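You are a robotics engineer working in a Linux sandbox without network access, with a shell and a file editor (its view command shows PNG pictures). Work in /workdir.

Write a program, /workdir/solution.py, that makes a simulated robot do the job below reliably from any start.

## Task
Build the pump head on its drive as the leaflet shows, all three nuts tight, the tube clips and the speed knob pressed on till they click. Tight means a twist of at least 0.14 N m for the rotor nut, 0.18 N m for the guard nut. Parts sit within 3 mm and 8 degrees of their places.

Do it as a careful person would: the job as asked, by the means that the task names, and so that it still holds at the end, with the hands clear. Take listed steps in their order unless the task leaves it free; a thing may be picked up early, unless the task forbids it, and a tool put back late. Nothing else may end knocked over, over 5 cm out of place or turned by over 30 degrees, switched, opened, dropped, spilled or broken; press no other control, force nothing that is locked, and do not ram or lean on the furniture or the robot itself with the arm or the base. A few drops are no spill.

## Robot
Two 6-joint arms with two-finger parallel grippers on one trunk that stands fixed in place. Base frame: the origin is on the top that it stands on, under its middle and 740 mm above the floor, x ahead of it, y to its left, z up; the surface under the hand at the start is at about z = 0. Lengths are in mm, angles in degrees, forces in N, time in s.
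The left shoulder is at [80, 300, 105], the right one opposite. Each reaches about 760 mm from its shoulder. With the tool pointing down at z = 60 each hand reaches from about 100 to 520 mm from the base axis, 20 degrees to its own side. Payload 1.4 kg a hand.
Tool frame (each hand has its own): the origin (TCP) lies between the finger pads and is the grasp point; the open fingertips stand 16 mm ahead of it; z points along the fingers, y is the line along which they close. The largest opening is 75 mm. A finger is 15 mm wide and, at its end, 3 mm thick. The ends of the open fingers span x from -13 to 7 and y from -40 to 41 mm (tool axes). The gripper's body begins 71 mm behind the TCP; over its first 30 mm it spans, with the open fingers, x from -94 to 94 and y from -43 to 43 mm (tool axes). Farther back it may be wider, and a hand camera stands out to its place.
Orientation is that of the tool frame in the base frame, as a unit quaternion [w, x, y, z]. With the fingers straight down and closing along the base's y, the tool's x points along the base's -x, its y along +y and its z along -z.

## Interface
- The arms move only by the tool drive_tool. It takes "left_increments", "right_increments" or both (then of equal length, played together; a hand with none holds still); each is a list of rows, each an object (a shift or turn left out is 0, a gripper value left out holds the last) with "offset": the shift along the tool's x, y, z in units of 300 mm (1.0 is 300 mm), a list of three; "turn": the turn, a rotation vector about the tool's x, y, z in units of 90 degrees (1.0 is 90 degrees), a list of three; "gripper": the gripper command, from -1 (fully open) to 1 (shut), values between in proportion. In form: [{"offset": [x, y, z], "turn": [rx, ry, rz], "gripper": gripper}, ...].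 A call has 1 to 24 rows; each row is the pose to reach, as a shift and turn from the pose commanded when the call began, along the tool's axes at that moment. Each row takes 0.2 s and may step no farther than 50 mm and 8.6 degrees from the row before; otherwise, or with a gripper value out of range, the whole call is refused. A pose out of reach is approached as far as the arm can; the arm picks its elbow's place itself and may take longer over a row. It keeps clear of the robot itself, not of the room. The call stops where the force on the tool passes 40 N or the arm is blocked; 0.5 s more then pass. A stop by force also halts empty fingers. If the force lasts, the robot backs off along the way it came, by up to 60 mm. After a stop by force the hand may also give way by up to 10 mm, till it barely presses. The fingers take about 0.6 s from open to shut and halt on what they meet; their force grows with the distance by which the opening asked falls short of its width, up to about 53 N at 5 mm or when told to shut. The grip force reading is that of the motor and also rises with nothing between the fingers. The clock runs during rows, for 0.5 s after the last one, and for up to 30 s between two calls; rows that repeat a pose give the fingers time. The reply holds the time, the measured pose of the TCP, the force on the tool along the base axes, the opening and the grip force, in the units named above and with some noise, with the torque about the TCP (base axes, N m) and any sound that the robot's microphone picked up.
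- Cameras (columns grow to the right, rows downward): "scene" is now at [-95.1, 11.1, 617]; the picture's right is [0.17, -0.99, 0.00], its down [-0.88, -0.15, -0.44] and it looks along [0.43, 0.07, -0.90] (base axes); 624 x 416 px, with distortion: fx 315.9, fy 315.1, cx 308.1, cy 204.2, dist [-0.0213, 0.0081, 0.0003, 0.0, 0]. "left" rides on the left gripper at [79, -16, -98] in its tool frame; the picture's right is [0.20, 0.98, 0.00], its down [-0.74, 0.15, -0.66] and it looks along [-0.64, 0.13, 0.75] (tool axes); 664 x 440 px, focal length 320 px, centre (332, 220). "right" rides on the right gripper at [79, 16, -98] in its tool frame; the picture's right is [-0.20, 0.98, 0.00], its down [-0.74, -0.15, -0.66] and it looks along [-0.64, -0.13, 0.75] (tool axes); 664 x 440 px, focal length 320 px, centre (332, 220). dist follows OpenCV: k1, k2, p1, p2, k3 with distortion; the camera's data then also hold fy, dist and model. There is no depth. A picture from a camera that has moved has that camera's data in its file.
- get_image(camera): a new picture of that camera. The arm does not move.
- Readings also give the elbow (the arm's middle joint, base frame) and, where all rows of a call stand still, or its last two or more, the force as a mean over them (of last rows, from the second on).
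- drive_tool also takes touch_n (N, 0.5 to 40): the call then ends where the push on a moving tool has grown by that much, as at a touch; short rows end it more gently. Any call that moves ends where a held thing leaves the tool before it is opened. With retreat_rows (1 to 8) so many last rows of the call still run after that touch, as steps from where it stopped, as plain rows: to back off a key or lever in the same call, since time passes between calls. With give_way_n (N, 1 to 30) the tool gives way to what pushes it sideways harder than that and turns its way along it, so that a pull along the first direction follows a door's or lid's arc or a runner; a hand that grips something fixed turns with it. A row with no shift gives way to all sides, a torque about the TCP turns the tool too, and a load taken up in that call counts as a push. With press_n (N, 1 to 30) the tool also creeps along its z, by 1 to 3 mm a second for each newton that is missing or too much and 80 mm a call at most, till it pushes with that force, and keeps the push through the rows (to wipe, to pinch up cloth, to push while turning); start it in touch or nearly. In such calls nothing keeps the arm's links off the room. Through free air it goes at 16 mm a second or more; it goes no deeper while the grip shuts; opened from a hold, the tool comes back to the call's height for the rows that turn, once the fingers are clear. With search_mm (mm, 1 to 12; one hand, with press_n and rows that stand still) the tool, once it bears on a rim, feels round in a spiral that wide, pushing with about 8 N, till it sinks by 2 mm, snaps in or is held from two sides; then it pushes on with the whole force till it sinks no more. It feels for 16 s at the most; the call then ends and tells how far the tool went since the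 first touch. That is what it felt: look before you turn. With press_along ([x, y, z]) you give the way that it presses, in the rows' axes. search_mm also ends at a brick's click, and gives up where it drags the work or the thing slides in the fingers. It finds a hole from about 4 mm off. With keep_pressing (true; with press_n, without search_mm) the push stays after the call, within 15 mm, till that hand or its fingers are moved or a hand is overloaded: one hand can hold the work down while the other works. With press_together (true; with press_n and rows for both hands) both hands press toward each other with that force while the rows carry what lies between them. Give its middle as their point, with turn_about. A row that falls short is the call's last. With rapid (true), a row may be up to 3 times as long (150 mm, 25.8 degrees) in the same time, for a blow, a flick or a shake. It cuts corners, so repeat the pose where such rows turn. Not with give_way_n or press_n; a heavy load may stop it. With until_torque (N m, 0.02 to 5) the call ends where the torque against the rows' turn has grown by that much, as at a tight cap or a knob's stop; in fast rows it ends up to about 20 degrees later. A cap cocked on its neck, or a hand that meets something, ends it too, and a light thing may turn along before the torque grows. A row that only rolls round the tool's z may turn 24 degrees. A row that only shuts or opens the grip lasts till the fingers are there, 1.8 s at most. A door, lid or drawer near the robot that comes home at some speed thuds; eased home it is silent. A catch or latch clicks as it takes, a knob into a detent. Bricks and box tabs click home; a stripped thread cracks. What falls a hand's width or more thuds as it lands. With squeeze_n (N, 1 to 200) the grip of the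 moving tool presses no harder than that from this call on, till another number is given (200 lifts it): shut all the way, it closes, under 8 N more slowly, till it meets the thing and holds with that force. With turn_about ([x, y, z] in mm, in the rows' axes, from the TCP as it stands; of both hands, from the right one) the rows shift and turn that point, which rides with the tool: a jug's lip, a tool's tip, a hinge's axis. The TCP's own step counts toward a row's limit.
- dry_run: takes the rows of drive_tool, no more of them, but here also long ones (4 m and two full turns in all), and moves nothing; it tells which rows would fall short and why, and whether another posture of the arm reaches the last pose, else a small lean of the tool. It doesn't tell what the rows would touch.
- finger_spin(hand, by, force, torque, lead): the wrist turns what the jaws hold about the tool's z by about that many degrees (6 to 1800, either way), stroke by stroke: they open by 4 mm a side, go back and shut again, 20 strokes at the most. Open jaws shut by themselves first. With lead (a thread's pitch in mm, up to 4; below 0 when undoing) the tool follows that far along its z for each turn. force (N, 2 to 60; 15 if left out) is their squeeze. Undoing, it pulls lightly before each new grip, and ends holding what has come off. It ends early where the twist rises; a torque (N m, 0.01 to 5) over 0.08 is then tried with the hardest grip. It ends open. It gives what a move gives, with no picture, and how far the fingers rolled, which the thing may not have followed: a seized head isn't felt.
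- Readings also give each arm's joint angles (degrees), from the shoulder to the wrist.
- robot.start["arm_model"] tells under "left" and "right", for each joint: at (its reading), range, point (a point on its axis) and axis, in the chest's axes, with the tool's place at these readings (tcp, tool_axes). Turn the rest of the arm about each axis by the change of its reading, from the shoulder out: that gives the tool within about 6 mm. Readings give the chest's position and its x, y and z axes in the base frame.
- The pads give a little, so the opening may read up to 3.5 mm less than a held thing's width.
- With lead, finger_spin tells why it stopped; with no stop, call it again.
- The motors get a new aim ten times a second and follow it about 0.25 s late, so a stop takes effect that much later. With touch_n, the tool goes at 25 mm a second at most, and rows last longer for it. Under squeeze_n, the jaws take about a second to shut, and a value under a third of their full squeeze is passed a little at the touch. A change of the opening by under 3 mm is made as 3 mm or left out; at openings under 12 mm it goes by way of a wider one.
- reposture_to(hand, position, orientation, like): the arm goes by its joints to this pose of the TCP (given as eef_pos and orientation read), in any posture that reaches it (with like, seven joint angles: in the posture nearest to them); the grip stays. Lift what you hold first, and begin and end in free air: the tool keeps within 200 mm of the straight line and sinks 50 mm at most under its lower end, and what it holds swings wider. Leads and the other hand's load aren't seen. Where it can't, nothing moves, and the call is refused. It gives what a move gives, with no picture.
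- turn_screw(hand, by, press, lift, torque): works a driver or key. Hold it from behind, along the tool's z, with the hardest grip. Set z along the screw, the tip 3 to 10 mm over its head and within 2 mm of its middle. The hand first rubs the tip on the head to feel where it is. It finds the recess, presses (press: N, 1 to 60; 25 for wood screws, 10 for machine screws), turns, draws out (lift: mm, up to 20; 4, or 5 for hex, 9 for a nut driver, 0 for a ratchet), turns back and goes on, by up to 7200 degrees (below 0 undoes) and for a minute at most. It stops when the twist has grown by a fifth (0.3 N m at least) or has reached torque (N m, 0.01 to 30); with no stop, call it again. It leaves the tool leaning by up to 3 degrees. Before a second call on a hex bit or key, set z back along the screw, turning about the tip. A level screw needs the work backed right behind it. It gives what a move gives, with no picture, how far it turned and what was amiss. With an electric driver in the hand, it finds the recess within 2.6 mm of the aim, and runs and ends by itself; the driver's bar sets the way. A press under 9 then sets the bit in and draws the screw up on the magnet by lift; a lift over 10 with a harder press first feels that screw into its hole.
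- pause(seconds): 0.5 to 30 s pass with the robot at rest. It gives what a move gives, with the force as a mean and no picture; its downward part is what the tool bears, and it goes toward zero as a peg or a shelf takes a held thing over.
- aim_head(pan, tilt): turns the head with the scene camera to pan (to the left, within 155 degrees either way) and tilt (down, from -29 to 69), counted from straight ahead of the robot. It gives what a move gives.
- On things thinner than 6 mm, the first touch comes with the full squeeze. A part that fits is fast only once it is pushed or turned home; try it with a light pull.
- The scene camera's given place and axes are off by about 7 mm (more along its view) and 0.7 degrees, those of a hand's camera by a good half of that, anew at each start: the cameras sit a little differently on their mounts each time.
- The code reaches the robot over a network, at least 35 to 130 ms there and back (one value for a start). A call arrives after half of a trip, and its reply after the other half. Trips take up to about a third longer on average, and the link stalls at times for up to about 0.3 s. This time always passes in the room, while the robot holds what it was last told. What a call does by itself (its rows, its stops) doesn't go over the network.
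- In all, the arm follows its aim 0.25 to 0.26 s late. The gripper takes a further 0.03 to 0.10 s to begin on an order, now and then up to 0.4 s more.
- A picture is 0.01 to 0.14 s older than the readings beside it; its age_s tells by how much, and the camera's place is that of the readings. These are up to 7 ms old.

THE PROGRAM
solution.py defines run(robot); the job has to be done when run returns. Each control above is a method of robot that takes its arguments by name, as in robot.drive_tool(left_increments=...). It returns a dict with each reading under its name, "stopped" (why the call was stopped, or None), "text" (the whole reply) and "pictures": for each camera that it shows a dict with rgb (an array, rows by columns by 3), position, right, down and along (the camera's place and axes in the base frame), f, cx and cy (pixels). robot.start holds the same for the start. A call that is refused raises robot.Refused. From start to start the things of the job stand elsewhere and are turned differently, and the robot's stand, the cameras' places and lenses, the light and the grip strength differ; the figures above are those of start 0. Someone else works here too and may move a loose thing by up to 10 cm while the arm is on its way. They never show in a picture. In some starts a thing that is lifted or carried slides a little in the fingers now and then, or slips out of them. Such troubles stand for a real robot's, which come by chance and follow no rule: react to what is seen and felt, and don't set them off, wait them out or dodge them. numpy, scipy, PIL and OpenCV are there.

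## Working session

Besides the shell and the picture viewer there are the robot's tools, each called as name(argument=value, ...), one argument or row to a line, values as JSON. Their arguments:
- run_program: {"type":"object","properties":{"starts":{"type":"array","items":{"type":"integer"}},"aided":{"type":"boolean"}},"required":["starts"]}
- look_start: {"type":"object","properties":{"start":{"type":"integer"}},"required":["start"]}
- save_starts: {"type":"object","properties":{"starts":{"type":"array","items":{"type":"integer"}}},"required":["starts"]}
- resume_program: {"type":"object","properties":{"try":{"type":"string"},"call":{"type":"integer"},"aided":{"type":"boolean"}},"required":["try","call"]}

Start 0 reads:
time: 0.0
left_eef_pos: [394.9, 296.8, 119.6]
left_orientation: [-0.011, -0.001, 1.0, -0.002]
left_force: [0.1, 0.0, -0.1]
left_wrist_torque: [0.04, -0.01, 0.03]
left_opening: 75.0
left_finger_force: 0.0
left_joint angles: [0.4, 25.1, 0.0, 75.3, 80.7, 89.8, 0.5]
left_elbow: [192.0, 299.2, 343.9]
right_eef_pos: [396.3, -296.7, 122.1]
right_orientation: [-0.014, 0.0, 1.0, 0.003]
right_force: [-0.4, 0.7, 0.1]
right_wrist_torque: [-0.02, 0.02, -0.04]
right_opening: 75.0
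right_finger_force: 0.1
right_joint angles: [0.4, 25.9, 0.0, 73.7, 82.0, 89.7, 0.4]
right_elbow: [194.9, -299.0, 343.0]
chest position: [0.3, 0.0, 105.1]
chest axes: [[1.0, 0.0, 0.0], [0.0, 1.0, 0.0], [0.0, 0.0, 1.0]]
head pan, tilt: [9.7, 63.8]
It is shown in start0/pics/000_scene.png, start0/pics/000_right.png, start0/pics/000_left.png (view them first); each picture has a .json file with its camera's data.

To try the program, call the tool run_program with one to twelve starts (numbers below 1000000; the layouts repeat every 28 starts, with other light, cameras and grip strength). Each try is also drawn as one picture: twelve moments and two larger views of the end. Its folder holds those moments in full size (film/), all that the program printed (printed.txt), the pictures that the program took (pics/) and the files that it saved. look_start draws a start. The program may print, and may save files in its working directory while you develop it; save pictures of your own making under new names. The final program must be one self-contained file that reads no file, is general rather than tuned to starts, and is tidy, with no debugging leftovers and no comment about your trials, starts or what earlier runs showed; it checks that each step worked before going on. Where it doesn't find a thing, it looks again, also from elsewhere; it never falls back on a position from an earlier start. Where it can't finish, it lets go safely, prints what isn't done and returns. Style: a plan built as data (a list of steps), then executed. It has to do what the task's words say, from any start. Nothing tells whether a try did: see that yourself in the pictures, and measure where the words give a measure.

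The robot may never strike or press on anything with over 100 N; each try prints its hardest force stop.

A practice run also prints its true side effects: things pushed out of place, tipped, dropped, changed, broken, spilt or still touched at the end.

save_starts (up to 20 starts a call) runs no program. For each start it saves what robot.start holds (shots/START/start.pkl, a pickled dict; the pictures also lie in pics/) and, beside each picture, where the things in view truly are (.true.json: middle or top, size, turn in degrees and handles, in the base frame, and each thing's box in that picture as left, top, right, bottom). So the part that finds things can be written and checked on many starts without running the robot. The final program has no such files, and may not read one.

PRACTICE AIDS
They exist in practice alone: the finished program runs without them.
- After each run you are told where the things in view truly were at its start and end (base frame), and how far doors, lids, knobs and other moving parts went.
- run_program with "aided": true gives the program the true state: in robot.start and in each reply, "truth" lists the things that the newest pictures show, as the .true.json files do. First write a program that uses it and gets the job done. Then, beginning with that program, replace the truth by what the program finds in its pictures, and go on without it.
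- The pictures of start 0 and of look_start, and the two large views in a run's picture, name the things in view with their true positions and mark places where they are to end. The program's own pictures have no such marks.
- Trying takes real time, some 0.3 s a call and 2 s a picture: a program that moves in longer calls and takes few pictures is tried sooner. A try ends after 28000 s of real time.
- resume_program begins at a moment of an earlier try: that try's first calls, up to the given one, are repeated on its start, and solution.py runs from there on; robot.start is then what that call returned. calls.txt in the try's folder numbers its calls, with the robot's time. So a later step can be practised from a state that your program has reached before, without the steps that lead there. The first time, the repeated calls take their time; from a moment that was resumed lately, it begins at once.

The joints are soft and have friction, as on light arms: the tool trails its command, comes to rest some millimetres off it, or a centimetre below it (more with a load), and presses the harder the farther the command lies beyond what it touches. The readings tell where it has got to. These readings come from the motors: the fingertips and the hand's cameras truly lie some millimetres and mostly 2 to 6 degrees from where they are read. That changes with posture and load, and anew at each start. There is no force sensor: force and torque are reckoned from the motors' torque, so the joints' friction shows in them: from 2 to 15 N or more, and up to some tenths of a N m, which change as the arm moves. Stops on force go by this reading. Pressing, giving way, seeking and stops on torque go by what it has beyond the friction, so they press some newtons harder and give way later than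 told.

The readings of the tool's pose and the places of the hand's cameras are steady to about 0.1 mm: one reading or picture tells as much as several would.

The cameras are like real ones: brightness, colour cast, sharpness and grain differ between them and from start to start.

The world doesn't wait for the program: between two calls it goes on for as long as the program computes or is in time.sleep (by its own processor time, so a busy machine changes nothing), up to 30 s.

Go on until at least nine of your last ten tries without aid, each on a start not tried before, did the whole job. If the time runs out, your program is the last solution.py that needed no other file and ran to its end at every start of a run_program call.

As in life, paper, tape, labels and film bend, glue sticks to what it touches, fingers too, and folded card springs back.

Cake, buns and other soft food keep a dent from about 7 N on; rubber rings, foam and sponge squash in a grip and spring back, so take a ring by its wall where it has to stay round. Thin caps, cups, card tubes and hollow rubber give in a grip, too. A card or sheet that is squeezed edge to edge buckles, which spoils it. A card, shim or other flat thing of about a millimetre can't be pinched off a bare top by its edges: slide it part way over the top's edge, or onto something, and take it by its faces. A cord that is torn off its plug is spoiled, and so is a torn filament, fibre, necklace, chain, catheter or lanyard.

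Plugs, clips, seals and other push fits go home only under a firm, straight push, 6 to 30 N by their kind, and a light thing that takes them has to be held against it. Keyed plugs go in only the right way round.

```bash
cd /workdir; ls -laR . | head -50; cat start0/pics/*.json; nproc; free -g; python3 -c "import sys; print(sys.version)"; pip list 2>/dev/null
```

```text
.:
total 16
drwxr-xr-x  4 agent agent 4096 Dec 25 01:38 .
drwxr-xr-x 22 root  root  4096 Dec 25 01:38 ..
drwxr-xr-x  2 agent agent 4096 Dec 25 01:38 pics
drwxr-xr-x  3 agent agent 4096 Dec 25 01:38 start0

./pics:
total 8
drwxr-xr-x 2 agent agent 4096 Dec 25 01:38 .
drwxr-xr-x 4 agent agent 4096 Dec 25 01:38 ..

./start0:
total 12
drwxr-xr-x 3 agent agent 4096 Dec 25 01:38 .
drwxr-xr-x 4 agent agent 4096 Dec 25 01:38 ..
drwxr-xr-x 2 agent agent 4096 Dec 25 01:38 pics

./start0/pics:
total 1196
drwxr-xr-x 2 agent agent   4096 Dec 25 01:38 .
drwxr-xr-x 3 agent agent   4096 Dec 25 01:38 ..
-rw-r--r-- 1 agent agent    194 Jan  1  1970 000_left.json
-rw-r--r-- 1 agent agent 408746 Jan  1  1970 000_left.png
-rw-r--r-- 1 agent agent    195 Jan  1  1970 000_right.json
-rw-r--r-- 1 agent agent 440487 Jan  1  1970 000_right.png
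-rw-r--r-- 1 agent agent    269 Jan  1  1970 000_scene.json
-rw-r--r-- 1 agent agent 348804 Jan  1  1970 000_scene.png
{"position": [318.5, 280.0, 218.7], "right": [-0.2041, 0.979, 0.0001], "down": [0.7511, 0.1565, 0.6414], "along": [0.6279, 0.1309, -0.7673], "f": 319.7, "cx": 332.0, "cy": 220.0, "age_s": 0.036}{"position": [320.5, -280.9, 222.4], "right": [0.203, 0.9792, -0.0015], "down": [0.7562, -0.1557, 0.6355], "along": [0.622, -0.1301, -0.7721], "f": 319.7, "cx": 332.0, "cy": 220.0, "age_s": 0.05}{"position": [-95.1, 11.1, 617.0], "right": [0.1689, -0.9856, 0.0], "down": [-0.8845, -0.1515, -0.4413], "along": [0.4349, 0.0745, -0.8974], "f": 315.9, "cx": 308.1, "cy": 204.2, "fy": 315.1, "dist": [-0.0213, 0.0081, 0.0003, 0.0, 0], "model": "radial", "age_s": 0.045}2
               total        used        free      shared  buff/cache   available
Mem:               3           0           3           0           0           3
Swap:              0           0           0
3.13.15 (main, Aug  5 2026, 12:25:43) [GCC 15.3.0]
```

View /workdir/start0/pics/000_scene.png

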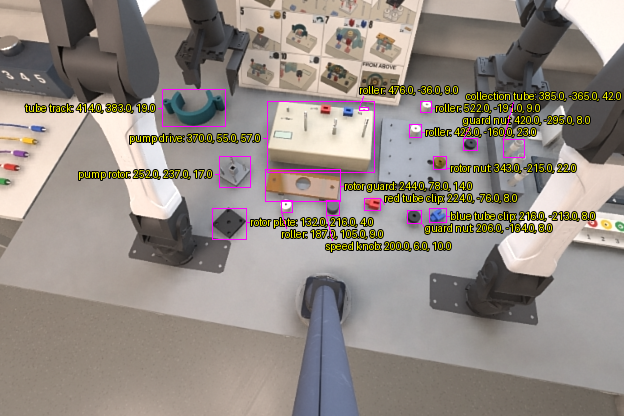

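View /workdir/start0/pics/000_right.png

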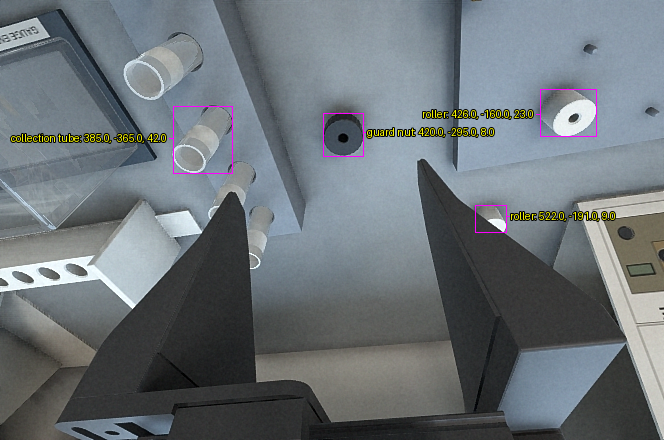

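View /workdir/start0/pics/000_left.png

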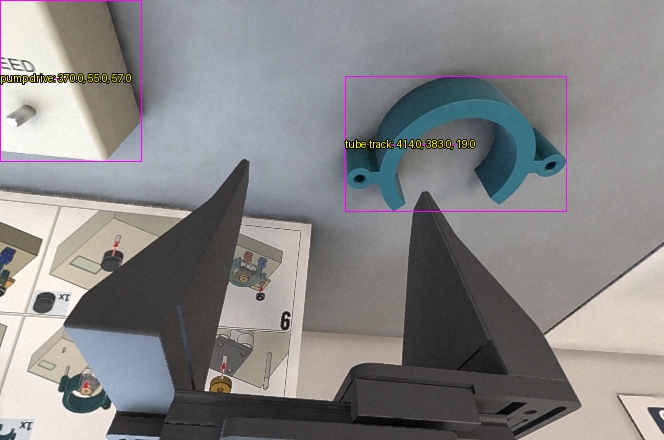

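save_starts(
  starts=[0,1,2,3,4,5,6,7,8,9,10,11,12,13,14,15,16,17,18,19],
)

```text
shots/0: start.pkl, pics/000_scene.true.json, pics/000_right.true.json, pics/000_left.true.json
shots/1: start.pkl, pics/000_scene.true.json, pics/000_right.true.json, pics/000_left.true.json
shots/2: start.pkl, pics/000_scene.true.json, pics/000_right.true.json, pics/000_left.true.json
shots/3: start.pkl, pics/000_scene.true.json, pics/000_right.true.json, pics/000_left.true.json
shots/4: start.pkl, pics/000_scene.true.json, pics/000_right.true.json, pics/000_left.true.json
shots/5: start.pkl, pics/000_scene.true.json, pics/000_right.true.json, pics/000_left.true.json
shots/6: start.pkl, pics/000_scene.true.json, pics/000_right.true.json, pics/000_left.true.json
shots/7: start.pkl, pics/000_scene.true.json, pics/000_right.true.json, pics/000_left.true.json
shots/8: start.pkl, pics/000_scene.true.json, pics/000_right.true.json, pics/000_left.true.json
shots/9: start.pkl, pics/000_scene.true.json, pics/000_right.true.json, pics/000_left.true.json
shots/10: start.pkl, pics/000_scene.true.json, pics/000_right.true.json, pics/000_left.true.json
shots/11: start.pkl, pics/000_scene.true.json, pics/000_right.true.json, pics/000_left.true.json
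shots/12: start.pkl, pics/000_scene.true.json, pics/000_right.true.json, pics/000_left.true.json
shots/13: start.pkl, pics/000_scene.true.json, pics/000_right.true.json, pics/000_left.true.json
shots/14: start.pkl, pics/000_scene.true.json, pics/000_right.true.json, pics/000_left.true.json
shots/15: start.pkl, pics/000_scene.true.json, pics/000_right.true.json, pics/000_left.true.json
shots/16: start.pkl, pics/000_scene.true.json, pics/000_right.true.json, pics/000_left.true.json
shots/17: start.pkl, pics/000_scene.true.json, pics/000_right.true.json, pics/000_left.true.json
shots/18: start.pkl, pics/000_scene.true.json, pics/000_right.true.json, pics/000_left.true.json
shots/19: start.pkl, pics/000_scene.true.json, pics/000_right.true.json, pics/000_left.true.json
```

look_start(
  start=1,
)

```text
time: 0.0
left_eef_pos: [396.6, 296.7, 116.6]
left_orientation: [-0.007, -0.001, 1.0, -0.002]
left_force: [-0.2, -0.4, -0.2]
left_wrist_torque: [-0.01, -0.03, -0.01]
left_opening: 75.0
left_finger_force: 0.0
left_joint angles: [0.4, 25.1, 0.0, 75.8, 79.8, 89.8, 0.5]
left_elbow: [192.0, 298.9, 344.0]
right_eef_pos: [396.6, -296.8, 122.0]
right_orientation: [-0.012, -0.001, 1.0, 0.003]
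right_force: [-0.3, 0.6, -0.1]
right_wrist_torque: [-0.02, 0.0, -0.02]
right_opening: 75.0
right_finger_force: 0.0
right_joint angles: [0.4, 25.8, 0.0, 73.7, 81.9, 89.7, 0.3]
right_elbow: [195.1, -299.1, 343.1]
chest position: [-0.2, 0.0, 105.1]
chest axes: [[1.0, 0.0, 0.0], [0.0, 1.0, 0.0], [0.0, 0.0, 1.0]]
head pan, tilt: [-7.8, 65.0]
pictures: runs/002_start1/pics/000_scene.png, runs/002_start1/pics/000_right.png, runs/002_start1/pics/000_left.png
```

```bash
cd /workdir; cat shots/0/pics/000_scene.true.json; echo; cat shots/0/pics/000_left.true.json; echo; python3 -c "
import pickle
d=pickle.load(open('shots/0/start.pkl','rb'))
for k,v in d.items():
    if k=='pictures':
        for c,p in v.items(): print(c,{a:(b.shape if hasattr(b,'shape') else b) for a,b in p.items()})
    else: print(k,repr(v))
"; ls -R shots/0; python3 -c "import cv2,scipy,numpy,PIL;print(cv2.__version__,scipy.__version__,numpy.__version__,PIL.__version__)"; python3 -c "import torch"; python3 -c "import matplotlib"; python3 -c "import sklearn"; python3 -c "import numba"; which gcc g++ cc clang; ls $(python3 -c "import numpy,os;print(os.path.dirname(os.path.dirname(numpy.__file__)))")
```

```text
{"time_s": 0.0, "things": [{"name": "pump drive", "centre": [370.0, 55.0, 57.0], "size": [225.0, 140.0, 113.0], "yaw": 92.0, "tilt": 0, "foot_top_z": [0.0, 113.0], "box": [267, 101, 374, 172]}, {"name": "pump rotor", "centre": [252.0, 237.0, 17.0], "size": [50.0, 50.0, 34.0], "yaw": 157.0, "tilt": 0, "foot_top_z": [0.0, 34.0], "box": [219, 156, 250, 187]}, {"name": "rotor plate", "centre": [132.0, 216.0, 4.0], "size": [50.0, 50.0, 8.0], "yaw": -118.0, "tilt": 0, "foot_top_z": [0.0, 8.0], "box": [212, 208, 246, 239]}, {"name": "tube track", "centre": [414.0, 383.0, 19.0], "size": [146.0, 83.0, 37.0], "yaw":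 104.0, "tilt": 0, "foot_top_z": [0.0, 37.0], "box": [162, 89, 225, 126]}, {"name": "rotor guard", "centre": [244.0, 78.0, 14.0], "size": [156.0, 56.0, 8.0], "yaw": -89.0, "tilt": 0, "foot_top_z": [10.0, 18.0], "box": [265, 169, 340, 201]}, {"name": "roller", "centre": [476.0, -36.0, 9.0], "size": [22.0, 22.0, 18.0], "yaw": -14.0, "tilt": 0, "foot_top_z": [0.0, 18.0], "box": [359, 107, 368, 110]}, {"name": "roller", "centre": [187.0, 105.0, 9.0], "size": [22.0, 22.0, 18.0], "yaw": -10.0, "tilt": 0, "foot_top_z": [0.0, 18.0], "box": [281, 200, 292, 212]}, {"name": "roller", "centre": [522.0, -191.0, 9.0], "size": [22.0, 22.0, 18.0], "yaw": 89.0, "tilt": 0, "foot_top_z": [0.0, 18.0], "box": [420, 101, 431, 112]}, {"name": "roller", "centre": [426.0, -160.0, 23.0], "size": [22.0, 22.0, 18.0], "yaw": -41.0, "tilt": 0, "foot_top_z": [14.0, 32.0], "box": [409, 124, 421, 137]}, {"name": "rotor nut", "centre": [343.0, -215.0, 22.0], "size": [27.0, 27.0, 16.0], "yaw": 165.0, "tilt": 0, "foot_top_z": [14.0, 30.0], "box": [433, 156, 446, 169]}, {"name": "guard nut", "centre": [206.0, -164.0, 8.0], "size": [27.0, 27.0, 16.0], "yaw": 5.0, "tilt": 0, "foot_top_z": [0.0, 16.0], "box": [407, 210, 421, 223]}, {"name": "guard nut", "centre": [420.0, -295.0, 8.0], "size": [27.0, 27.0, 16.0], "yaw": -171.0, "tilt": 0, "foot_top_z": [0.0, 16.0], "box": [463, 138, 477, 150]}, {"name": "blue tube clip", "centre": [216.0, -213.0, 8.0], "size": [20.0, 16.0, 30.0], "yaw": 39.0, "tilt": 90, "foot_top_z": [0.0, 16.0], "box": [429, 208, 446, 222]}, {"name": "red tube clip", "centre": [224.0, -76.0, 8.0], "size": [20.0, 16.0, 30.0], "yaw": -7.0, "tilt": 90, "foot_top_z": [0.0, 16.0], "box": [364, 198, 380, 210]}, {"name": "speed knob", "centre": [200.0, 6.0, 10.0], "size": [26.0, 26.0, 20.0], "yaw":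 170.0, "tilt": 0, "foot_top_z": [0.0, 20.0], "box": [326, 200, 339, 215]}, {"name": "collection tube", "centre": [385.0, -365.0, 42.0], "size": [16.0, 16.0, 75.0], "yaw": -90.0, "tilt": 0, "foot_top_z": [4.0, 79.0], "box": [503, 139, 524, 157]}]}
{"time_s": 0.0, "things": [{"name": "pump drive", "centre": [370.0, 55.0, 57.0], "size": [225.0, 140.0, 113.0], "yaw": 92.0, "tilt": 0, "foot_top_z": [0.0, 113.0], "box": [0, 0, 141, 161]}, {"name": "pump rotor", "centre": [252.0, 237.0, 17.0], "size": [50.0, 50.0, 34.0], "yaw": 157.0, "tilt": 0, "foot_top_z": [0.0, 34.0]}, {"name": "rotor plate", "centre": [132.0, 216.0, 4.0], "size": [50.0, 50.0, 8.0], "yaw": -118.0, "tilt": 0, "foot_top_z": [0.0, 8.0]}, {"name": "tube track", "centre": [414.0, 383.0, 19.0], "size": [146.0, 83.0, 37.0], "yaw": 104.0, "tilt": 0, "foot_top_z": [0.0, 37.0], "box": [345, 76, 566, 211]}, {"name": "rotor guard", "centre": [244.0, 78.0, 14.0], "size": [156.0, 56.0, 8.0], "yaw": -89.0, "tilt": 0, "foot_top_z": [10.0, 18.0]}, {"name": "roller", "centre": [476.0, -36.0, 9.0], "size": [22.0, 22.0, 18.0], "yaw": -14.0, "tilt": 0, "foot_top_z": [0.0, 18.0]}, {"name": "roller", "centre": [187.0, 105.0, 9.0], "size": [22.0, 22.0, 18.0], "yaw": -10.0, "tilt": 0, "foot_top_z": [0.0, 18.0]}, {"name": "roller", "centre": [522.0, -191.0, 9.0], "size": [22.0, 22.0, 18.0], "yaw": 89.0, "tilt": 0, "foot_top_z": [0.0, 18.0]}, {"name": "roller", "centre": [426.0, -160.0, 23.0], "size": [22.0, 22.0, 18.0], "yaw": -41.0, "tilt": 0, "foot_top_z": [14.0, 32.0]}, {"name": "rotor nut", "centre": [343.0, -215.0, 22.0], "size": [27.0, 27.0, 16.0], "yaw": 165.0, "tilt": 0, "foot_top_z": [14.0, 30.0]}, {"name": "guard nut", "centre": [206.0, -164.0, 8.0], "size": [27.0, 27.0, 16.0], "yaw": 5.0, "tilt": 0, "foot_top_z": [0.0, 16.0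]}, {"name": "guard nut", "centre": [420.0, -295.0, 8.0], "size": [27.0, 27.0, 16.0], "yaw": -171.0, "tilt": 0, "foot_top_z": [0.0, 16.0]}, {"name": "blue tube clip", "centre": [216.0, -213.0, 8.0], "size": [20.0, 16.0, 30.0], "yaw": 39.0, "tilt": 90, "foot_top_z": [0.0, 16.0]}, {"name": "red tube clip", "centre": [224.0, -76.0, 8.0], "size": [20.0, 16.0, 30.0], "yaw": -7.0, "tilt": 90, "foot_top_z": [0.0, 16.0]}, {"name": "speed knob", "centre": [200.0, 6.0, 10.0], "size": [26.0, 26.0, 20.0], "yaw": 170.0, "tilt": 0, "foot_top_z": [0.0, 20.0]}, {"name": "collection tube", "centre": [385.0, -365.0, 42.0], "size": [16.0, 16.0, 75.0], "yaw": -90.0, "tilt": 0, "foot_top_z": [4.0, 79.0]}]}
stopped None
text 'time: 0.0\nleft_eef_pos: [394.9, 296.8, 119.6]\nleft_orientation: [-0.011, -0.001, 1.0, -0.002]\nleft_force: [0.1, 0.0, -0.1]\nleft_wrist_torque: [0.04, -0.01, 0.03]\nleft_opening: 75.0\nleft_finger_force: 0.0\nleft_joint angles: [0.4, 25.1, 0.0, 75.3, 80.7, 89.8, 0.5]\nleft_elbow: [192.0, 299.2, 343.9]\nright_eef_pos: [396.3, -296.7, 122.1]\nright_orientation: [-0.014, 0.0, 1.0, 0.003]\nright_force: [-0.4, 0.7, 0.1]\nright_wrist_torque: [-0.02, 0.02, -0.04]\nright_opening: 75.0\nright_finger_force: 0.1\nright_joint angles: [0.4, 25.9, 0.0, 73.7, 82.0, 89.7, 0.4]\nright_elbow: [194.9, -299.0, 343.0]\nchest position: [0.3, 0.0, 105.1]\nchest axes: [[1.0, 0.0, 0.0], [0.0, 1.0, 0.0], [0.0, 0.0, 1.0]]\nhead pan, tilt: [9.7, 63.8]'
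time 0.0
left_eef_pos [394.9, 296.8, 119.6]
left_orientation [-0.011, -0.001, 1.0, -0.002]
left_force [0.1, 0.0, -0.1]
left_wrist_torque [0.04, -0.01, 0.03]
left_opening 75.0
left_finger_force 0.0
left_joint angles [0.4, 25.1, 0.0, 75.3, 80.7, 89.8, 0.5]
left_elbow [192.0, 299.2, 343.9]
right_eef_pos [396.3, -296.7, 122.1]
right_orientation [-0.014, 0.0, 1.0, 0.003]
right_force [-0.4, 0.7, 0.1]
right_wrist_torque [-0.02, 0.02, -0.04]
right_opening 75.0
right_finger_force 0.1
right_joint angles [0.4, 25.9, 0.0, 73.7, 82.0, 89.7, 0.4]
right_elbow [194.9, -299.0, 343.0]
chest position [0.3, 0.0, 105.1]
chest axes [[1.0, 0.0, 0.0], [0.0, 1.0, 0.0], [0.0, 0.0, 1.0]]
head pan, tilt [9.7, 63.8]
scene {'position': (3,), 'right': (3,), 'down': (3,), 'along': (3,), 'f': 315.9, 'cx': 308.1, 'cy': 204.2, 'fy': 315.1, 'dist': (5,), 'model': 'radial', 'age_s': 0.045, 'rgb': (416, 624, 3)}
right {'position': (3,), 'right': (3,), 'down': (3,), 'along': (3,), 'f': 319.7, 'cx': 332.0, 'cy': 220.0, 'age_s': 0.05, 'rgb': (440, 664, 3)}
left {'position': (3,), 'right': (3,), 'down': (3,), 'along': (3,), 'f': 319.7, 'cx': 332.0, 'cy': 220.0, 'age_s': 0.036, 'rgb': (440, 664, 3)}
arm_model {'left': {'at': [0.39, 25.1, 0.0, 75.32, 80.75, 89.8, 0.48], 'range': [[-148.0, 173.0], [-88.0, 118.0], [0.0, 0.0], [2.0, 175.0], [-88.0, 88.0], [2.0, 178.0], [-118.0, 118.0]], 'point': [[60.0, 300.0, -40.9], [80.0, 299.8, 0.0], [80.0, 299.8, 0.0], [192.0, 299.1, 239.1], [443.8, 297.4, 253.8], [481.8, 297.2, 179.0], [441.6, 297.3, 144.6]], 'axis': [[0.0, 0.0, -1.0], [0.0067, 1.0, 0.0], [0.0, 0.0, 0.0], [0.0067, 1.0, 0.0], [0.0067, 1.0, 0.0], [0.9998, -0.0067, -0.0203], [0.0203, 0.0033, 0.9998]], 'slides': [False, False, False, False, False, False, False], 'tcp': [394.9, 296.8, 14.5], 'tool_axes': [[-0.9998,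 -0.0016, 0.0203], [-0.0016, 1.0, -0.0033], [-0.0203, -0.0033, -0.9998]]}, 'right': {'at': [0.38, 25.88, 0.0, 73.69, 82.01, 89.73, 0.36], 'range': [[-148.0, 173.0], [-88.0, 118.0], [0.0, 0.0], [2.0, 175.0], [-88.0, 88.0], [2.0, 178.0], [-118.0, 118.0]], 'point': [[60.0, -300.0, -40.9], [80.0, -299.8, 0.0], [80.0, -299.8, 0.0], [195.2, -299.1, 237.6], [446.8, -297.4, 256.0], [484.2, -297.2, 180.9], [443.8, -297.3, 146.7]], 'axis': [[0.0, 0.0, 1.0], [-0.0067, 1.0, 0.0], [0.0, 0.0, 0.0], [-0.0067, 1.0, 0.0], [-0.0067, 1.0, 0.0], [-0.9996, -0.0067, 0.0277], [-0.0277, 0.0045, -0.9996]], 'slides': [False, False, False, False, False, False, False], 'tcp': [396.2, -296.7, 17.0], 'tool_axes': [[-0.9996, -0.0004, 0.0277], [-0.0003, 1.0, 0.0045], [-0.0277, 0.0045, -0.9996]]}}
shots/0:
pics
start.pkl

shots/0/pics:
000_left.json
000_left.png
000_left.true.json
000_right.json
000_right.png
000_right.true.json
000_scene.json
000_scene.png
000_scene.true.json
4.12.0 1.16.1 2.3.5 12.3.0
OpenGL
PIL
__pycache__
absl
absl_py-2.2.2.dist-info
etils
etils-1.12.0.dist-info
fsspec
fsspec-2024.12.0.dist-info
glfw
glfw-2.10.0.dist-info
importlib_resources
importlib_resources-6.4.4.dist-info
mujoco
mujoco-3.10.0.dist-info
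mujoco.libs
numpy
numpy-2.3.5.dist-info
numpy.libs
pillow-12.3.0.dist-info
pillow.libs
pyopengl-3.1.10.dist-info
scipy
scipy-1.16.1.dist-info
scipy.libs
typing_extensions-4.15.0.dist-info
typing_extensions.py
zipp
zipp-3.21.0.dist-infoTraceback (most recent call last):
  File "<string>", line 1, in <module>
    import torch
ModuleNotFoundError: No module named 'torch'
Traceback (most recent call last):
  File "<string>", line 1, in <module>
    import matplotlib
ModuleNotFoundError: No module named 'matplotlib'
Traceback (most recent call last):
  File "<string>", line 1, in <module>
    import sklearn
ModuleNotFoundError: No module named 'sklearn'
Traceback (most recent call last):
  File "<string>", line 1, in <module>
    import numba
ModuleNotFoundError: No module named 'numba'
which: no gcc in (/usr/local/sbin:/usr/local/bin:/usr/sbin:/usr/bin:/sbin:/bin)
which: no g++ in (/usr/local/sbin:/usr/local/bin:/usr/sbin:/usr/bin:/sbin:/bin)
which: no cc in (/usr/local/sbin:/usr/local/bin:/usr/sbin:/usr/bin:/sbin:/bin)
which: no clang in (/usr/local/sbin:/usr/local/bin:/usr/sbin:/usr/bin:/sbin:/bin)
```

View /workdir/runs/002_start1/pics/000_scene.png

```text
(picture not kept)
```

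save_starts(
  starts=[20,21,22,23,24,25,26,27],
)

```text
shots/20: start.pkl, pics/000_scene.true.json, pics/000_right.true.json, pics/000_left.true.json
shots/21: start.pkl, pics/000_scene.true.json, pics/000_right.true.json, pics/000_left.true.json
shots/22: start.pkl, pics/000_scene.true.json, pics/000_right.true.json, pics/000_left.true.json
shots/23: start.pkl, pics/000_scene.true.json, pics/000_right.true.json, pics/000_left.true.json
shots/24: start.pkl, pics/000_scene.true.json, pics/000_right.true.json, pics/000_left.true.json
shots/25: start.pkl, pics/000_scene.true.json, pics/000_right.true.json, pics/000_left.true.json
shots/26: start.pkl, pics/000_scene.true.json, pics/000_right.true.json, pics/000_left.true.json
shots/27: start.pkl, pics/000_scene.true.json, pics/000_right.true.json, pics/000_left.true.json
```

```bash
cd /workdir; mkdir -p dev; cat > dev/sheet.py <<'E'
import pickle, numpy as np, cv2, json
for g in range(0,28,6):
    ims=[]
    for s in range(g,min(g+6,28)):
        d=pickle.load(open(f'shots/{s}/start.pkl','rb'))
        im=d['pictures']['scene']['rgb'][:300,:,::-1].copy()
        im=cv2.resize(im,None,fx=1.5,fy=1.5,interpolation=cv2.INTER_CUBIC)
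        cv2.putText(im,str(s),(5,440),0,1,(0,0,255),2)
        ims.append(im)
    while len(ims)<6: ims.append(ims[0]*0)
    cv2.imwrite(f'dev/sheet{g}.png',np.vstack([np.hstack(ims[i:i+2]) for i in (0,2,4)]))
for s in range(28):
    t=json.load(open(f'shots/{s}/pics/000_scene.true.json'))['things']
    print(s,' | '.join(f"{x['name'].replace('tube','').replace('pump','').strip()} {x['centre'][0]:.0f},{x['centre'][1]:.0f},{x['centre'][2]:.0f} y{x['yaw']:.0f}"+(f" t{x['tilt']}" if x['tilt'] else '') for x in t))
E
python3 dev/sheet.py
```

```text
0 drive 370,55,57 y92 | rotor 252,237,17 y157 | rotor plate 132,216,4 y-118 | track 414,383,19 y104 | rotor guard 244,78,14 y-89 | roller 476,-36,9 y-14 | roller 187,105,9 y-10 | roller 522,-191,9 y89 | roller 426,-160,23 y-41 | rotor nut 343,-215,22 y165 | guard nut 206,-164,8 y5 | guard nut 420,-295,8 y-171 | blue  clip 216,-213,8 y39 t90 | red  clip 224,-76,8 y-7 t90 | speed knob 200,6,10 y170 | collection 385,-365,42 y-90
1 drive 405,67,57 y-90 | rotor 347,257,17 y-100 | rotor plate 298,383,4 y-97 | track 486,383,19 y9 | rotor guard 251,102,14 y-85 | roller 180,-122,9 y126 | roller 375,-306,9 y164 | roller 217,-13,9 y-92 | roller 173,23,9 y55 | rotor nut 159,-51,8 y-133 | guard nut 258,-242,8 y-130 | guard nut 265,-304,8 y88 | blue  clip 456,-84,8 y156 t90 | red  clip 206,-296,8 y54 t90 | speed knob 452,-211,24 y91 | collection 385,-365,42 y-90
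2 drive 347,50,57 y-90 | rotor 413,227,17 y19 | rotor plate 240,225,4 y23 | track 329,441,19 y-113 | rotor guard 202,80,14 y-97 | roller 463,26,9 y15 | roller 499,-166,9 y-75 | roller 272,-237,9 y167 | roller 545,-210,9 y18 | rotor nut 414,-269,8 y113 | guard nut 274,-286,8 y106 | guard nut 220,-213,8 y-120 | blue  clip 163,-35,8 y105 t90 | red  clip 341,-306,8 y33 t90 | speed knob 199,-83,10 y131 | collection 385,-365,42 y-90
3 drive 360,110,57 y-89 | rotor 426,285,17 y19 | rotor plate 383,515,4 y-82 | track 231,332,19 y-76 | rotor guard 229,145,14 y-88 | roller 159,86,9 y-120 | roller 427,-284,9 y-154 | roller 227,-184,9 y-118 | roller 253,-59,9 y-86 | rotor nut 470,-193,22 y-125 | guard nut 545,-194,8 y79 | guard nut 375,-49,8 y140 | blue  clip 161,-144,8 y150 t90 | red  clip 478,-255,8 y-70 t90 | speed knob 493,-45,13 y-4 t90 | collection 385,-365,42 y-90
4 drive 379,76,57 y-87 | rotor 344,299,17 y100 | rotor plate 245,269,4 y103 | track 398,439,19 y115 | rotor guard 237,87,14 y-92 | roller 170,7,9 y165 | roller 444,-76,9 y132 | roller 279,-72,9 y12 | roller 330,-139,23 y-42 | rotor nut 504,-221,8 y48 | guard nut 217,-54,8 y108 | guard nut 351,-74,8 y59 | blue  clip 169,-240,8 y-147 t90 | red  clip 482,-289,8 y-63 t90 | speed knob 292,-309,10 y-108 | collection 385,-365,42 y-90
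5 drive 365,-27,57 y-90 | rotor 247,140,17 y162 | rotor plate 291,278,4 y116 | track 480,313,19 y118 | rotor guard 228,-53,14 y-88 | roller 262,78,9 y164 | roller 459,-174,9 y55 | roller 446,-394,9 y-60 | roller 472,55,9 y94 | rotor nut 489,-267,11 y63 t42 | guard nut 398,-367,13 y-180 t90 | guard nut 265,-312,8 y175 | blue  clip 136,-98,8 y112 t90 | red  clip 361,-172,8 y-104 t90 | speed knob 263,-217,10 y72 | peg board 385,-275,11 y-90
6 drive 365,73,57 y-90 | rotor 377,252,17 y75 | rotor plate 159,140,4 y-1 | track 309,376,19 y82 | rotor guard 236,83,14 y-90 | roller 423,-142,23 y-53 | roller 465,103,9 y124 | roller 198,-183,9 y58 | roller 552,-178,9 y32 | rotor nut 209,-79,8 y-98 | guard nut 331,-269,8 y-17 | guard nut 414,-196,22 y163 | blue  clip 451,-298,8 y95 t90 | red  clip 179,-28,8 y-154 t90 | speed knob 356,-133,24 y-172 | collection 385,-365,42 y-90
7 drive 358,-18,57 y-56 | rotor 79,-89,17 y-71 | rotor plate 115,58,4 y-14 | track 198,208,19 y-117 | rotor guard 265,-133,14 y-46 | roller 319,-257,9 y154 | roller 640,-138,9 y50 | roller 353,-303,9 y-19 | roller 421,-206,9 y155 | rotor nut 484,-138,8 y-128 | guard nut 376,-240,8 y-21 | guard nut 508,-358,8 y147 | blue  clip 683,-214,8 y-34 t90 | red  clip 431,-265,8 y-126 t90 | speed knob 454,-327,10 y121 t180 | peg board 537,-205,11 y-45
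8 drive 365,115,57 y-88 | rotor 180,243,17 y27 | rotor plate 247,358,4 y50 | track 404,330,19 y-168 | rotor guard 215,113,14 y-83 | roller 243,-96,9 y83 | roller 353,-289,9 y-180 | roller 534,-157,9 y72 | roller 492,-229,9 y-40 | rotor nut 183,-20,8 y159 | guard nut 366,-70,8 y-173 | guard nut 189,-145,8 y-51 | blue  clip 270,-41,8 y-1 t90 | red  clip 191,-78,8 y-77 t90 | speed knob 474,39,10 y177 | collection 385,-365,42 y-90
9 drive 365,73,57 y-90 | rotor 151,154,17 y96 | rotor plate 365,480,4 y105 | track 487,438,19 y-112 | rotor guard 198,6,14 y-93 | roller 276,-102,9 y95 | roller 378,-272,9 y99 | roller 439,-191,23 y31 | roller 191,-132,9 y123 | rotor nut 473,-3,8 y-21 | guard nut 239,-163,8 y159 | guard nut 257,-255,8 y-74 | blue  clip 407,-72,8 y118 t90 | red  clip 323,-287,8 y85 t90 | speed knob 502,-164,10 y-164 | collection 385,-365,42 y-90
10 drive 383,51,57 y-90 | rotor 281,242,17 y79 | rotor plate 331,319,4 y-79 | track 603,363,19 y74 | rotor guard 217,61,14 y-82 | roller 350,-191,23 y92 | roller 485,-270,9 y138 | roller 175,-116,9 y163 | roller 349,-88,10 y0 t90 | rotor nut 164,98,8 y44 | guard nut 264,-80,8 y68 | guard nut 325,-304,8 y-92 | blue  clip 245,-142,8 y100 t90 | red  clip 198,-202,8 y-136 t90 | speed knob 408,-117,24 y111 | collection 385,-365,42 y-90
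11 drive 408,74,57 y-86 | rotor 212,221,17 y-18 | rotor plate 392,264,4 y168 | track 370,410,19 y104 | rotor guard 263,79,14 y-90 | roller 448,-185,23 y-43 | roller 242,-285,9 y-101 | roller 553,-177,9 y-13 | roller 353,-234,23 y-97 | rotor nut 288,-63,8 y-109 t180 | guard nut 466,-232,13 y110 t90 | guard nut 337,-169,22 y-10 | blue  clip 174,-110,8 y147 t90 | red  clip 437,-78,8 y-80 t90 | speed knob 319,-288,10 y96 | collection 385,-365,42 y-90
12 drive 363,32,57 y-85 | rotor 175,262,17 y100 | rotor plate 94,22,4 y22 | track 543,302,19 y-100 | rotor guard 209,-9,14 y-80 | roller 250,-393,9 y30 | roller 217,-152,9 y-49 | roller 261,-167,9 y4 | roller 425,-367,9 y26 | rotor nut 356,-359,13 y3 t90 | guard nut 237,-286,8 y-104 | guard nut 264,-124,8 y-76 | blue  clip 351,-121,8 y77 t90 | red  clip 101,-99,8 y-85 t90 | speed knob 362,-249,24 y175 | peg board 385,-275,11 y-90
13 drive 355,-50,57 y93 | rotor 369,168,17 y-99 | rotor plate 182,132,4 y-108 | track 515,300,19 y46 | rotor guard 232,-20,14 y-90 | roller 190,-75,9 y-110 | roller 181,61,9 y-140 | roller 400,-194,9 y14 | roller 197,-257,9 y102 | rotor nut 184,-20,8 y-76 | guard nut 418,-353,12 y124 t62 | guard nut 254,-228,8 y-96 | blue  clip 293,-396,8 y158 t90 | red  clip 556,-334,8 y-177 t90 | speed knob 279,-316,13 y114 t87 | peg board 385,-275,11 y-90
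14 drive 365,-27,57 y-90 | rotor 243,136,17 y9 | rotor plate 369,161,4 y-70 | track 475,342,19 y126 | rotor guard 225,1,14 y-94 | roller 199,-253,9 y-157 | roller 277,-48,9 y-153 | roller 233,-202,9 y174 | roller 475,-152,9 y-112 | rotor nut 214,-332,8 y98 | guard nut 204,-150,8 y106 | guard nut 533,-323,8 y145 | blue  clip 416,-165,8 y-38 t90 | red  clip 478,-397,8 y126 t90 | speed knob 325,-369,10 y-121 | peg board 385,-275,11 y-90
15 drive 373,81,57 y-101 | rotor 160,234,17 y106 | rotor plate 122,78,4 y102 | track 326,393,19 y-106 | rotor guard 225,102,14 y-92 | roller 461,-284,9 y-65 | roller 208,-185,9 y140 | roller 260,-155,9 y-174 | roller 321,-305,9 y65 | rotor nut 391,-299,8 y-117 | guard nut 232,-263,8 y15 | guard nut 225,-88,8 y-134 | blue  clip 539,-185,8 y52 t90 | red  clip 106,-20,8 y74 t90 | speed knob 379,-204,24 y168 | collection 385,-365,42 y-90
16 drive 365,-27,57 y-90 | rotor 404,327,17 y122 | rotor plate 220,143,4 y24 | track 398,204,19 y166 | rotor guard 224,16,14 y-91 | roller 161,-170,9 y-97 | roller 159,9,9 y-45 | roller 235,-292,9 y103 | roller 319,-255,23 y55 | rotor nut 513,-272,8 y-166 | guard nut 261,-138,8 y-117 | guard nut 252,-389,8 y38 | blue  clip 377,-169,8 y-35 t90 | red  clip 175,-242,8 y-98 t90 | speed knob 418,-340,24 y-23 | peg board 385,-275,11 y-90
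17 drive 396,110,57 y-80 | rotor 317,504,17 y-22 | rotor plate 228,359,4 y103 | track 527,416,19 y-24 | rotor guard 210,52,14 y-92 | roller 288,85,9 y-7 | roller 214,48,13 y113 | roller 276,-87,9 y-153 | roller 473,-268,10 y-1 t90 | rotor nut 347,-280,8 y-13 | guard nut 405,-261,8 y114 | guard nut 212,-224,8 y-40 | blue  clip 579,-177,8 y13 t90 | red  clip 158,-157,8 y-107 t90 | speed knob 232,-161,10 y104 | collection 385,-365,42 y-90
18 drive 346,21,57 y-90 | rotor 198,264,17 y109 | rotor plate 167,350,4 y24 | track 374,296,19 y-90 | rotor guard 204,-17,14 y-81 | roller 111,-16,9 y20 | roller 150,127,9 y108 | roller 372,168,9 y-5 | roller 406,-276,23 y13 | rotor nut 276,-320,8 y-2 | guard nut 184,-145,8 y81 | guard nut 466,-226,8 y-173 | blue  clip 541,-256,8 y-18 t90 | red  clip 336,-129,8 y-42 t90 | speed knob 122,-107,10 y160 | collection 411,-415,42 y-90
19 drive 365,73,57 y-90 | rotor 325,241,17 y-119 | rotor plate 171,228,4 y-63 | track 348,385,19 y-125 | rotor guard 241,73,14 y-91 | roller 300,-303,9 y139 | roller 149,68,9 y-23 | roller 471,32,9 y-164 | roller 367,-116,23 y-2 | rotor nut 208,-161,8 y-109 | guard nut 514,-230,8 y-47 | guard nut 252,-40,8 y-55 | blue  clip 181,-41,8 y-8 t90 | red  clip 358,-288,8 y3 t90 | speed knob 295,-85,13 y179 t87 | collection 385,-365,42 y-90
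20 drive 366,-46,57 y-90 | rotor 315,207,17 y-178 | rotor plate 421,125,4 y-94 | track 378,330,19 y-30 | rotor guard 221,-39,14 y-102 | roller 258,-252,10 y-98 t90 | roller 256,87,9 y15 | roller 541,-295,9 y20 | roller 231,-337,9 y-119 | rotor nut 173,-156,8 y-11 | guard nut 139,-16,8 y-127 | guard nut 413,-389,8 y-174 | blue  clip 470,-141,8 y94 t90 | red  clip 232,-265,8 y177 t90 | speed knob 184,-232,10 y97 | peg board 385,-275,11 y-90
21 drive 384,140,57 y74 | rotor 168,321,17 y98 | track 483,398,19 y-25 | rotor guard 236,125,14 y-90 | roller 362,-175,23 y64 | roller 288,-306,9 y-56 | roller 465,-262,10 y-3 t90 | roller 335,-96,9 y-164 | rotor nut 245,-24,8 y126 | guard nut 206,-126,8 y-38 | guard nut 411,-276,8 y18 | blue  clip 612,-179,8 y-54 t90 | red  clip 247,-209,8 y-38 t90 | speed knob 519,-245,10 y134 | collection 385,-365,42 y-90 | collection 423,-365,42 y-90
22 drive 376,74,57 y-74 | rotor 235,279,17 y25 | rotor plate 228,358,4 y-173 | track 505,395,19 y-152 | rotor guard 204,127,14 y-77 | roller 152,8,9 y53 | roller 235,-160,9 y-133 | roller 277,-158,9 y-156 | roller 424,-191,23 y38 | rotor nut 230,-57,8 y14 | guard nut 229,-230,8 y-116 | guard nut 518,-204,8 y24 | blue  clip 326,-295,8 y-97 t90 | red  clip 160,-216,8 y26 t90 | speed knob 216,-108,10 y102 | collection 385,-365,42 y-90
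23 drive 376,-121,57 y-93 | rotor 95,-97,17 y92 | rotor plate 399,49,4 y-120 | track 472,247,19 y-8 | rotor guard 238,-115,14 y-89 | roller 313,-290,9 y-72 | roller 374,-437,23 y141 | roller 263,-394,9 y123 | rotor nut 449,-277,8 y-88 | guard nut 475,-369,22 y118 | guard nut 192,-285,8 y-105 | blue  clip 162,-232,8 y3 t90 | red  clip 132,-162,8 y-22 t90 | speed knob 470,-462,10 y-85 | peg board 385,-375,11 y-90 | guard rest 238,-115,5 y-89
24 drive 365,73,57 y-90 | rotor 176,218,17 y-108 | track 340,278,19 y173 | rotor guard 241,82,14 y-86 | roller 509,-237,9 y134 | roller 352,-67,9 y-150 | roller 177,55,9 y-29 | roller 213,-135,9 y-135 | rotor nut 425,-222,22 y49 | guard nut 258,-292,8 y56 | guard nut 165,-59,8 y-123 | blue  clip 276,-210,8 y-94 t90 | red  clip 130,-163,8 y-170 t90 | speed knob 242,-41,10 y157 | collection 385,-365,42 y-90 | collection 423,-365,42 y-90
25 drive 365,-27,57 y-90 | rotor 202,231,17 y-81 | rotor plate 420,410,4 y121 | track 391,222,19 y-77 | rotor guard 231,-58,14 y-82 | roller 338,-409,9 y-17 | roller 155,-113,9 y-111 | roller 233,-274,9 y161 | roller 312,-237,23 y164 | rotor nut 233,-365,8 y71 | guard nut 148,-66,8 y-169 | guard nut 537,-301,8 y-46 | blue  clip 470,-133,8 y32 t90 | speed knob 386,-199,10 y101 | peg board 365,-282,11 y-96 | collection 385,-465,42 y-90
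26 drive 357,-32,57 y-85 | rotor 419,150,17 y-61 | rotor plate 247,152,4 y135 | track 448,274,19 y-165 | rotor guard 196,-46,14 y-69 | roller 332,-325,23 y-179 | roller 204,-143,9 y118 | roller 158,-69,9 y-38 | roller 223,-290,9 y-94 | rotor nut 465,-213,22 y-162 | guard nut 266,-234,8 y-173 | guard nut 362,-208,22 y-110 | red  clip 315,-181,8 y-177 t90 | speed knob 432,-368,10 y107 | peg board 385,-275,11 y-90 | collection 385,-465,42 y-90
27 drive 365,73,57 y-90 | rotor 367,267,17 y15 | rotor plate 266,262,4 y-147 | track 375,404,19 y96 | rotor guard 232,85,14 y-91 | roller 250,-252,9 y-143 | roller 263,-79,9 y-33 | roller 467,191,9 y0 | roller 478,21,9 y177 | rotor nut 466,109,8 y13 | guard nut 212,-47,8 y-153 | guard nut 412,-200,22 y-102 | blue  clip 361,-286,8 y63 t90 | red  clip 98,20,8 y128 t90 | speed knob 216,-163,10 y115 | collection 385,-365,42 y-90
```

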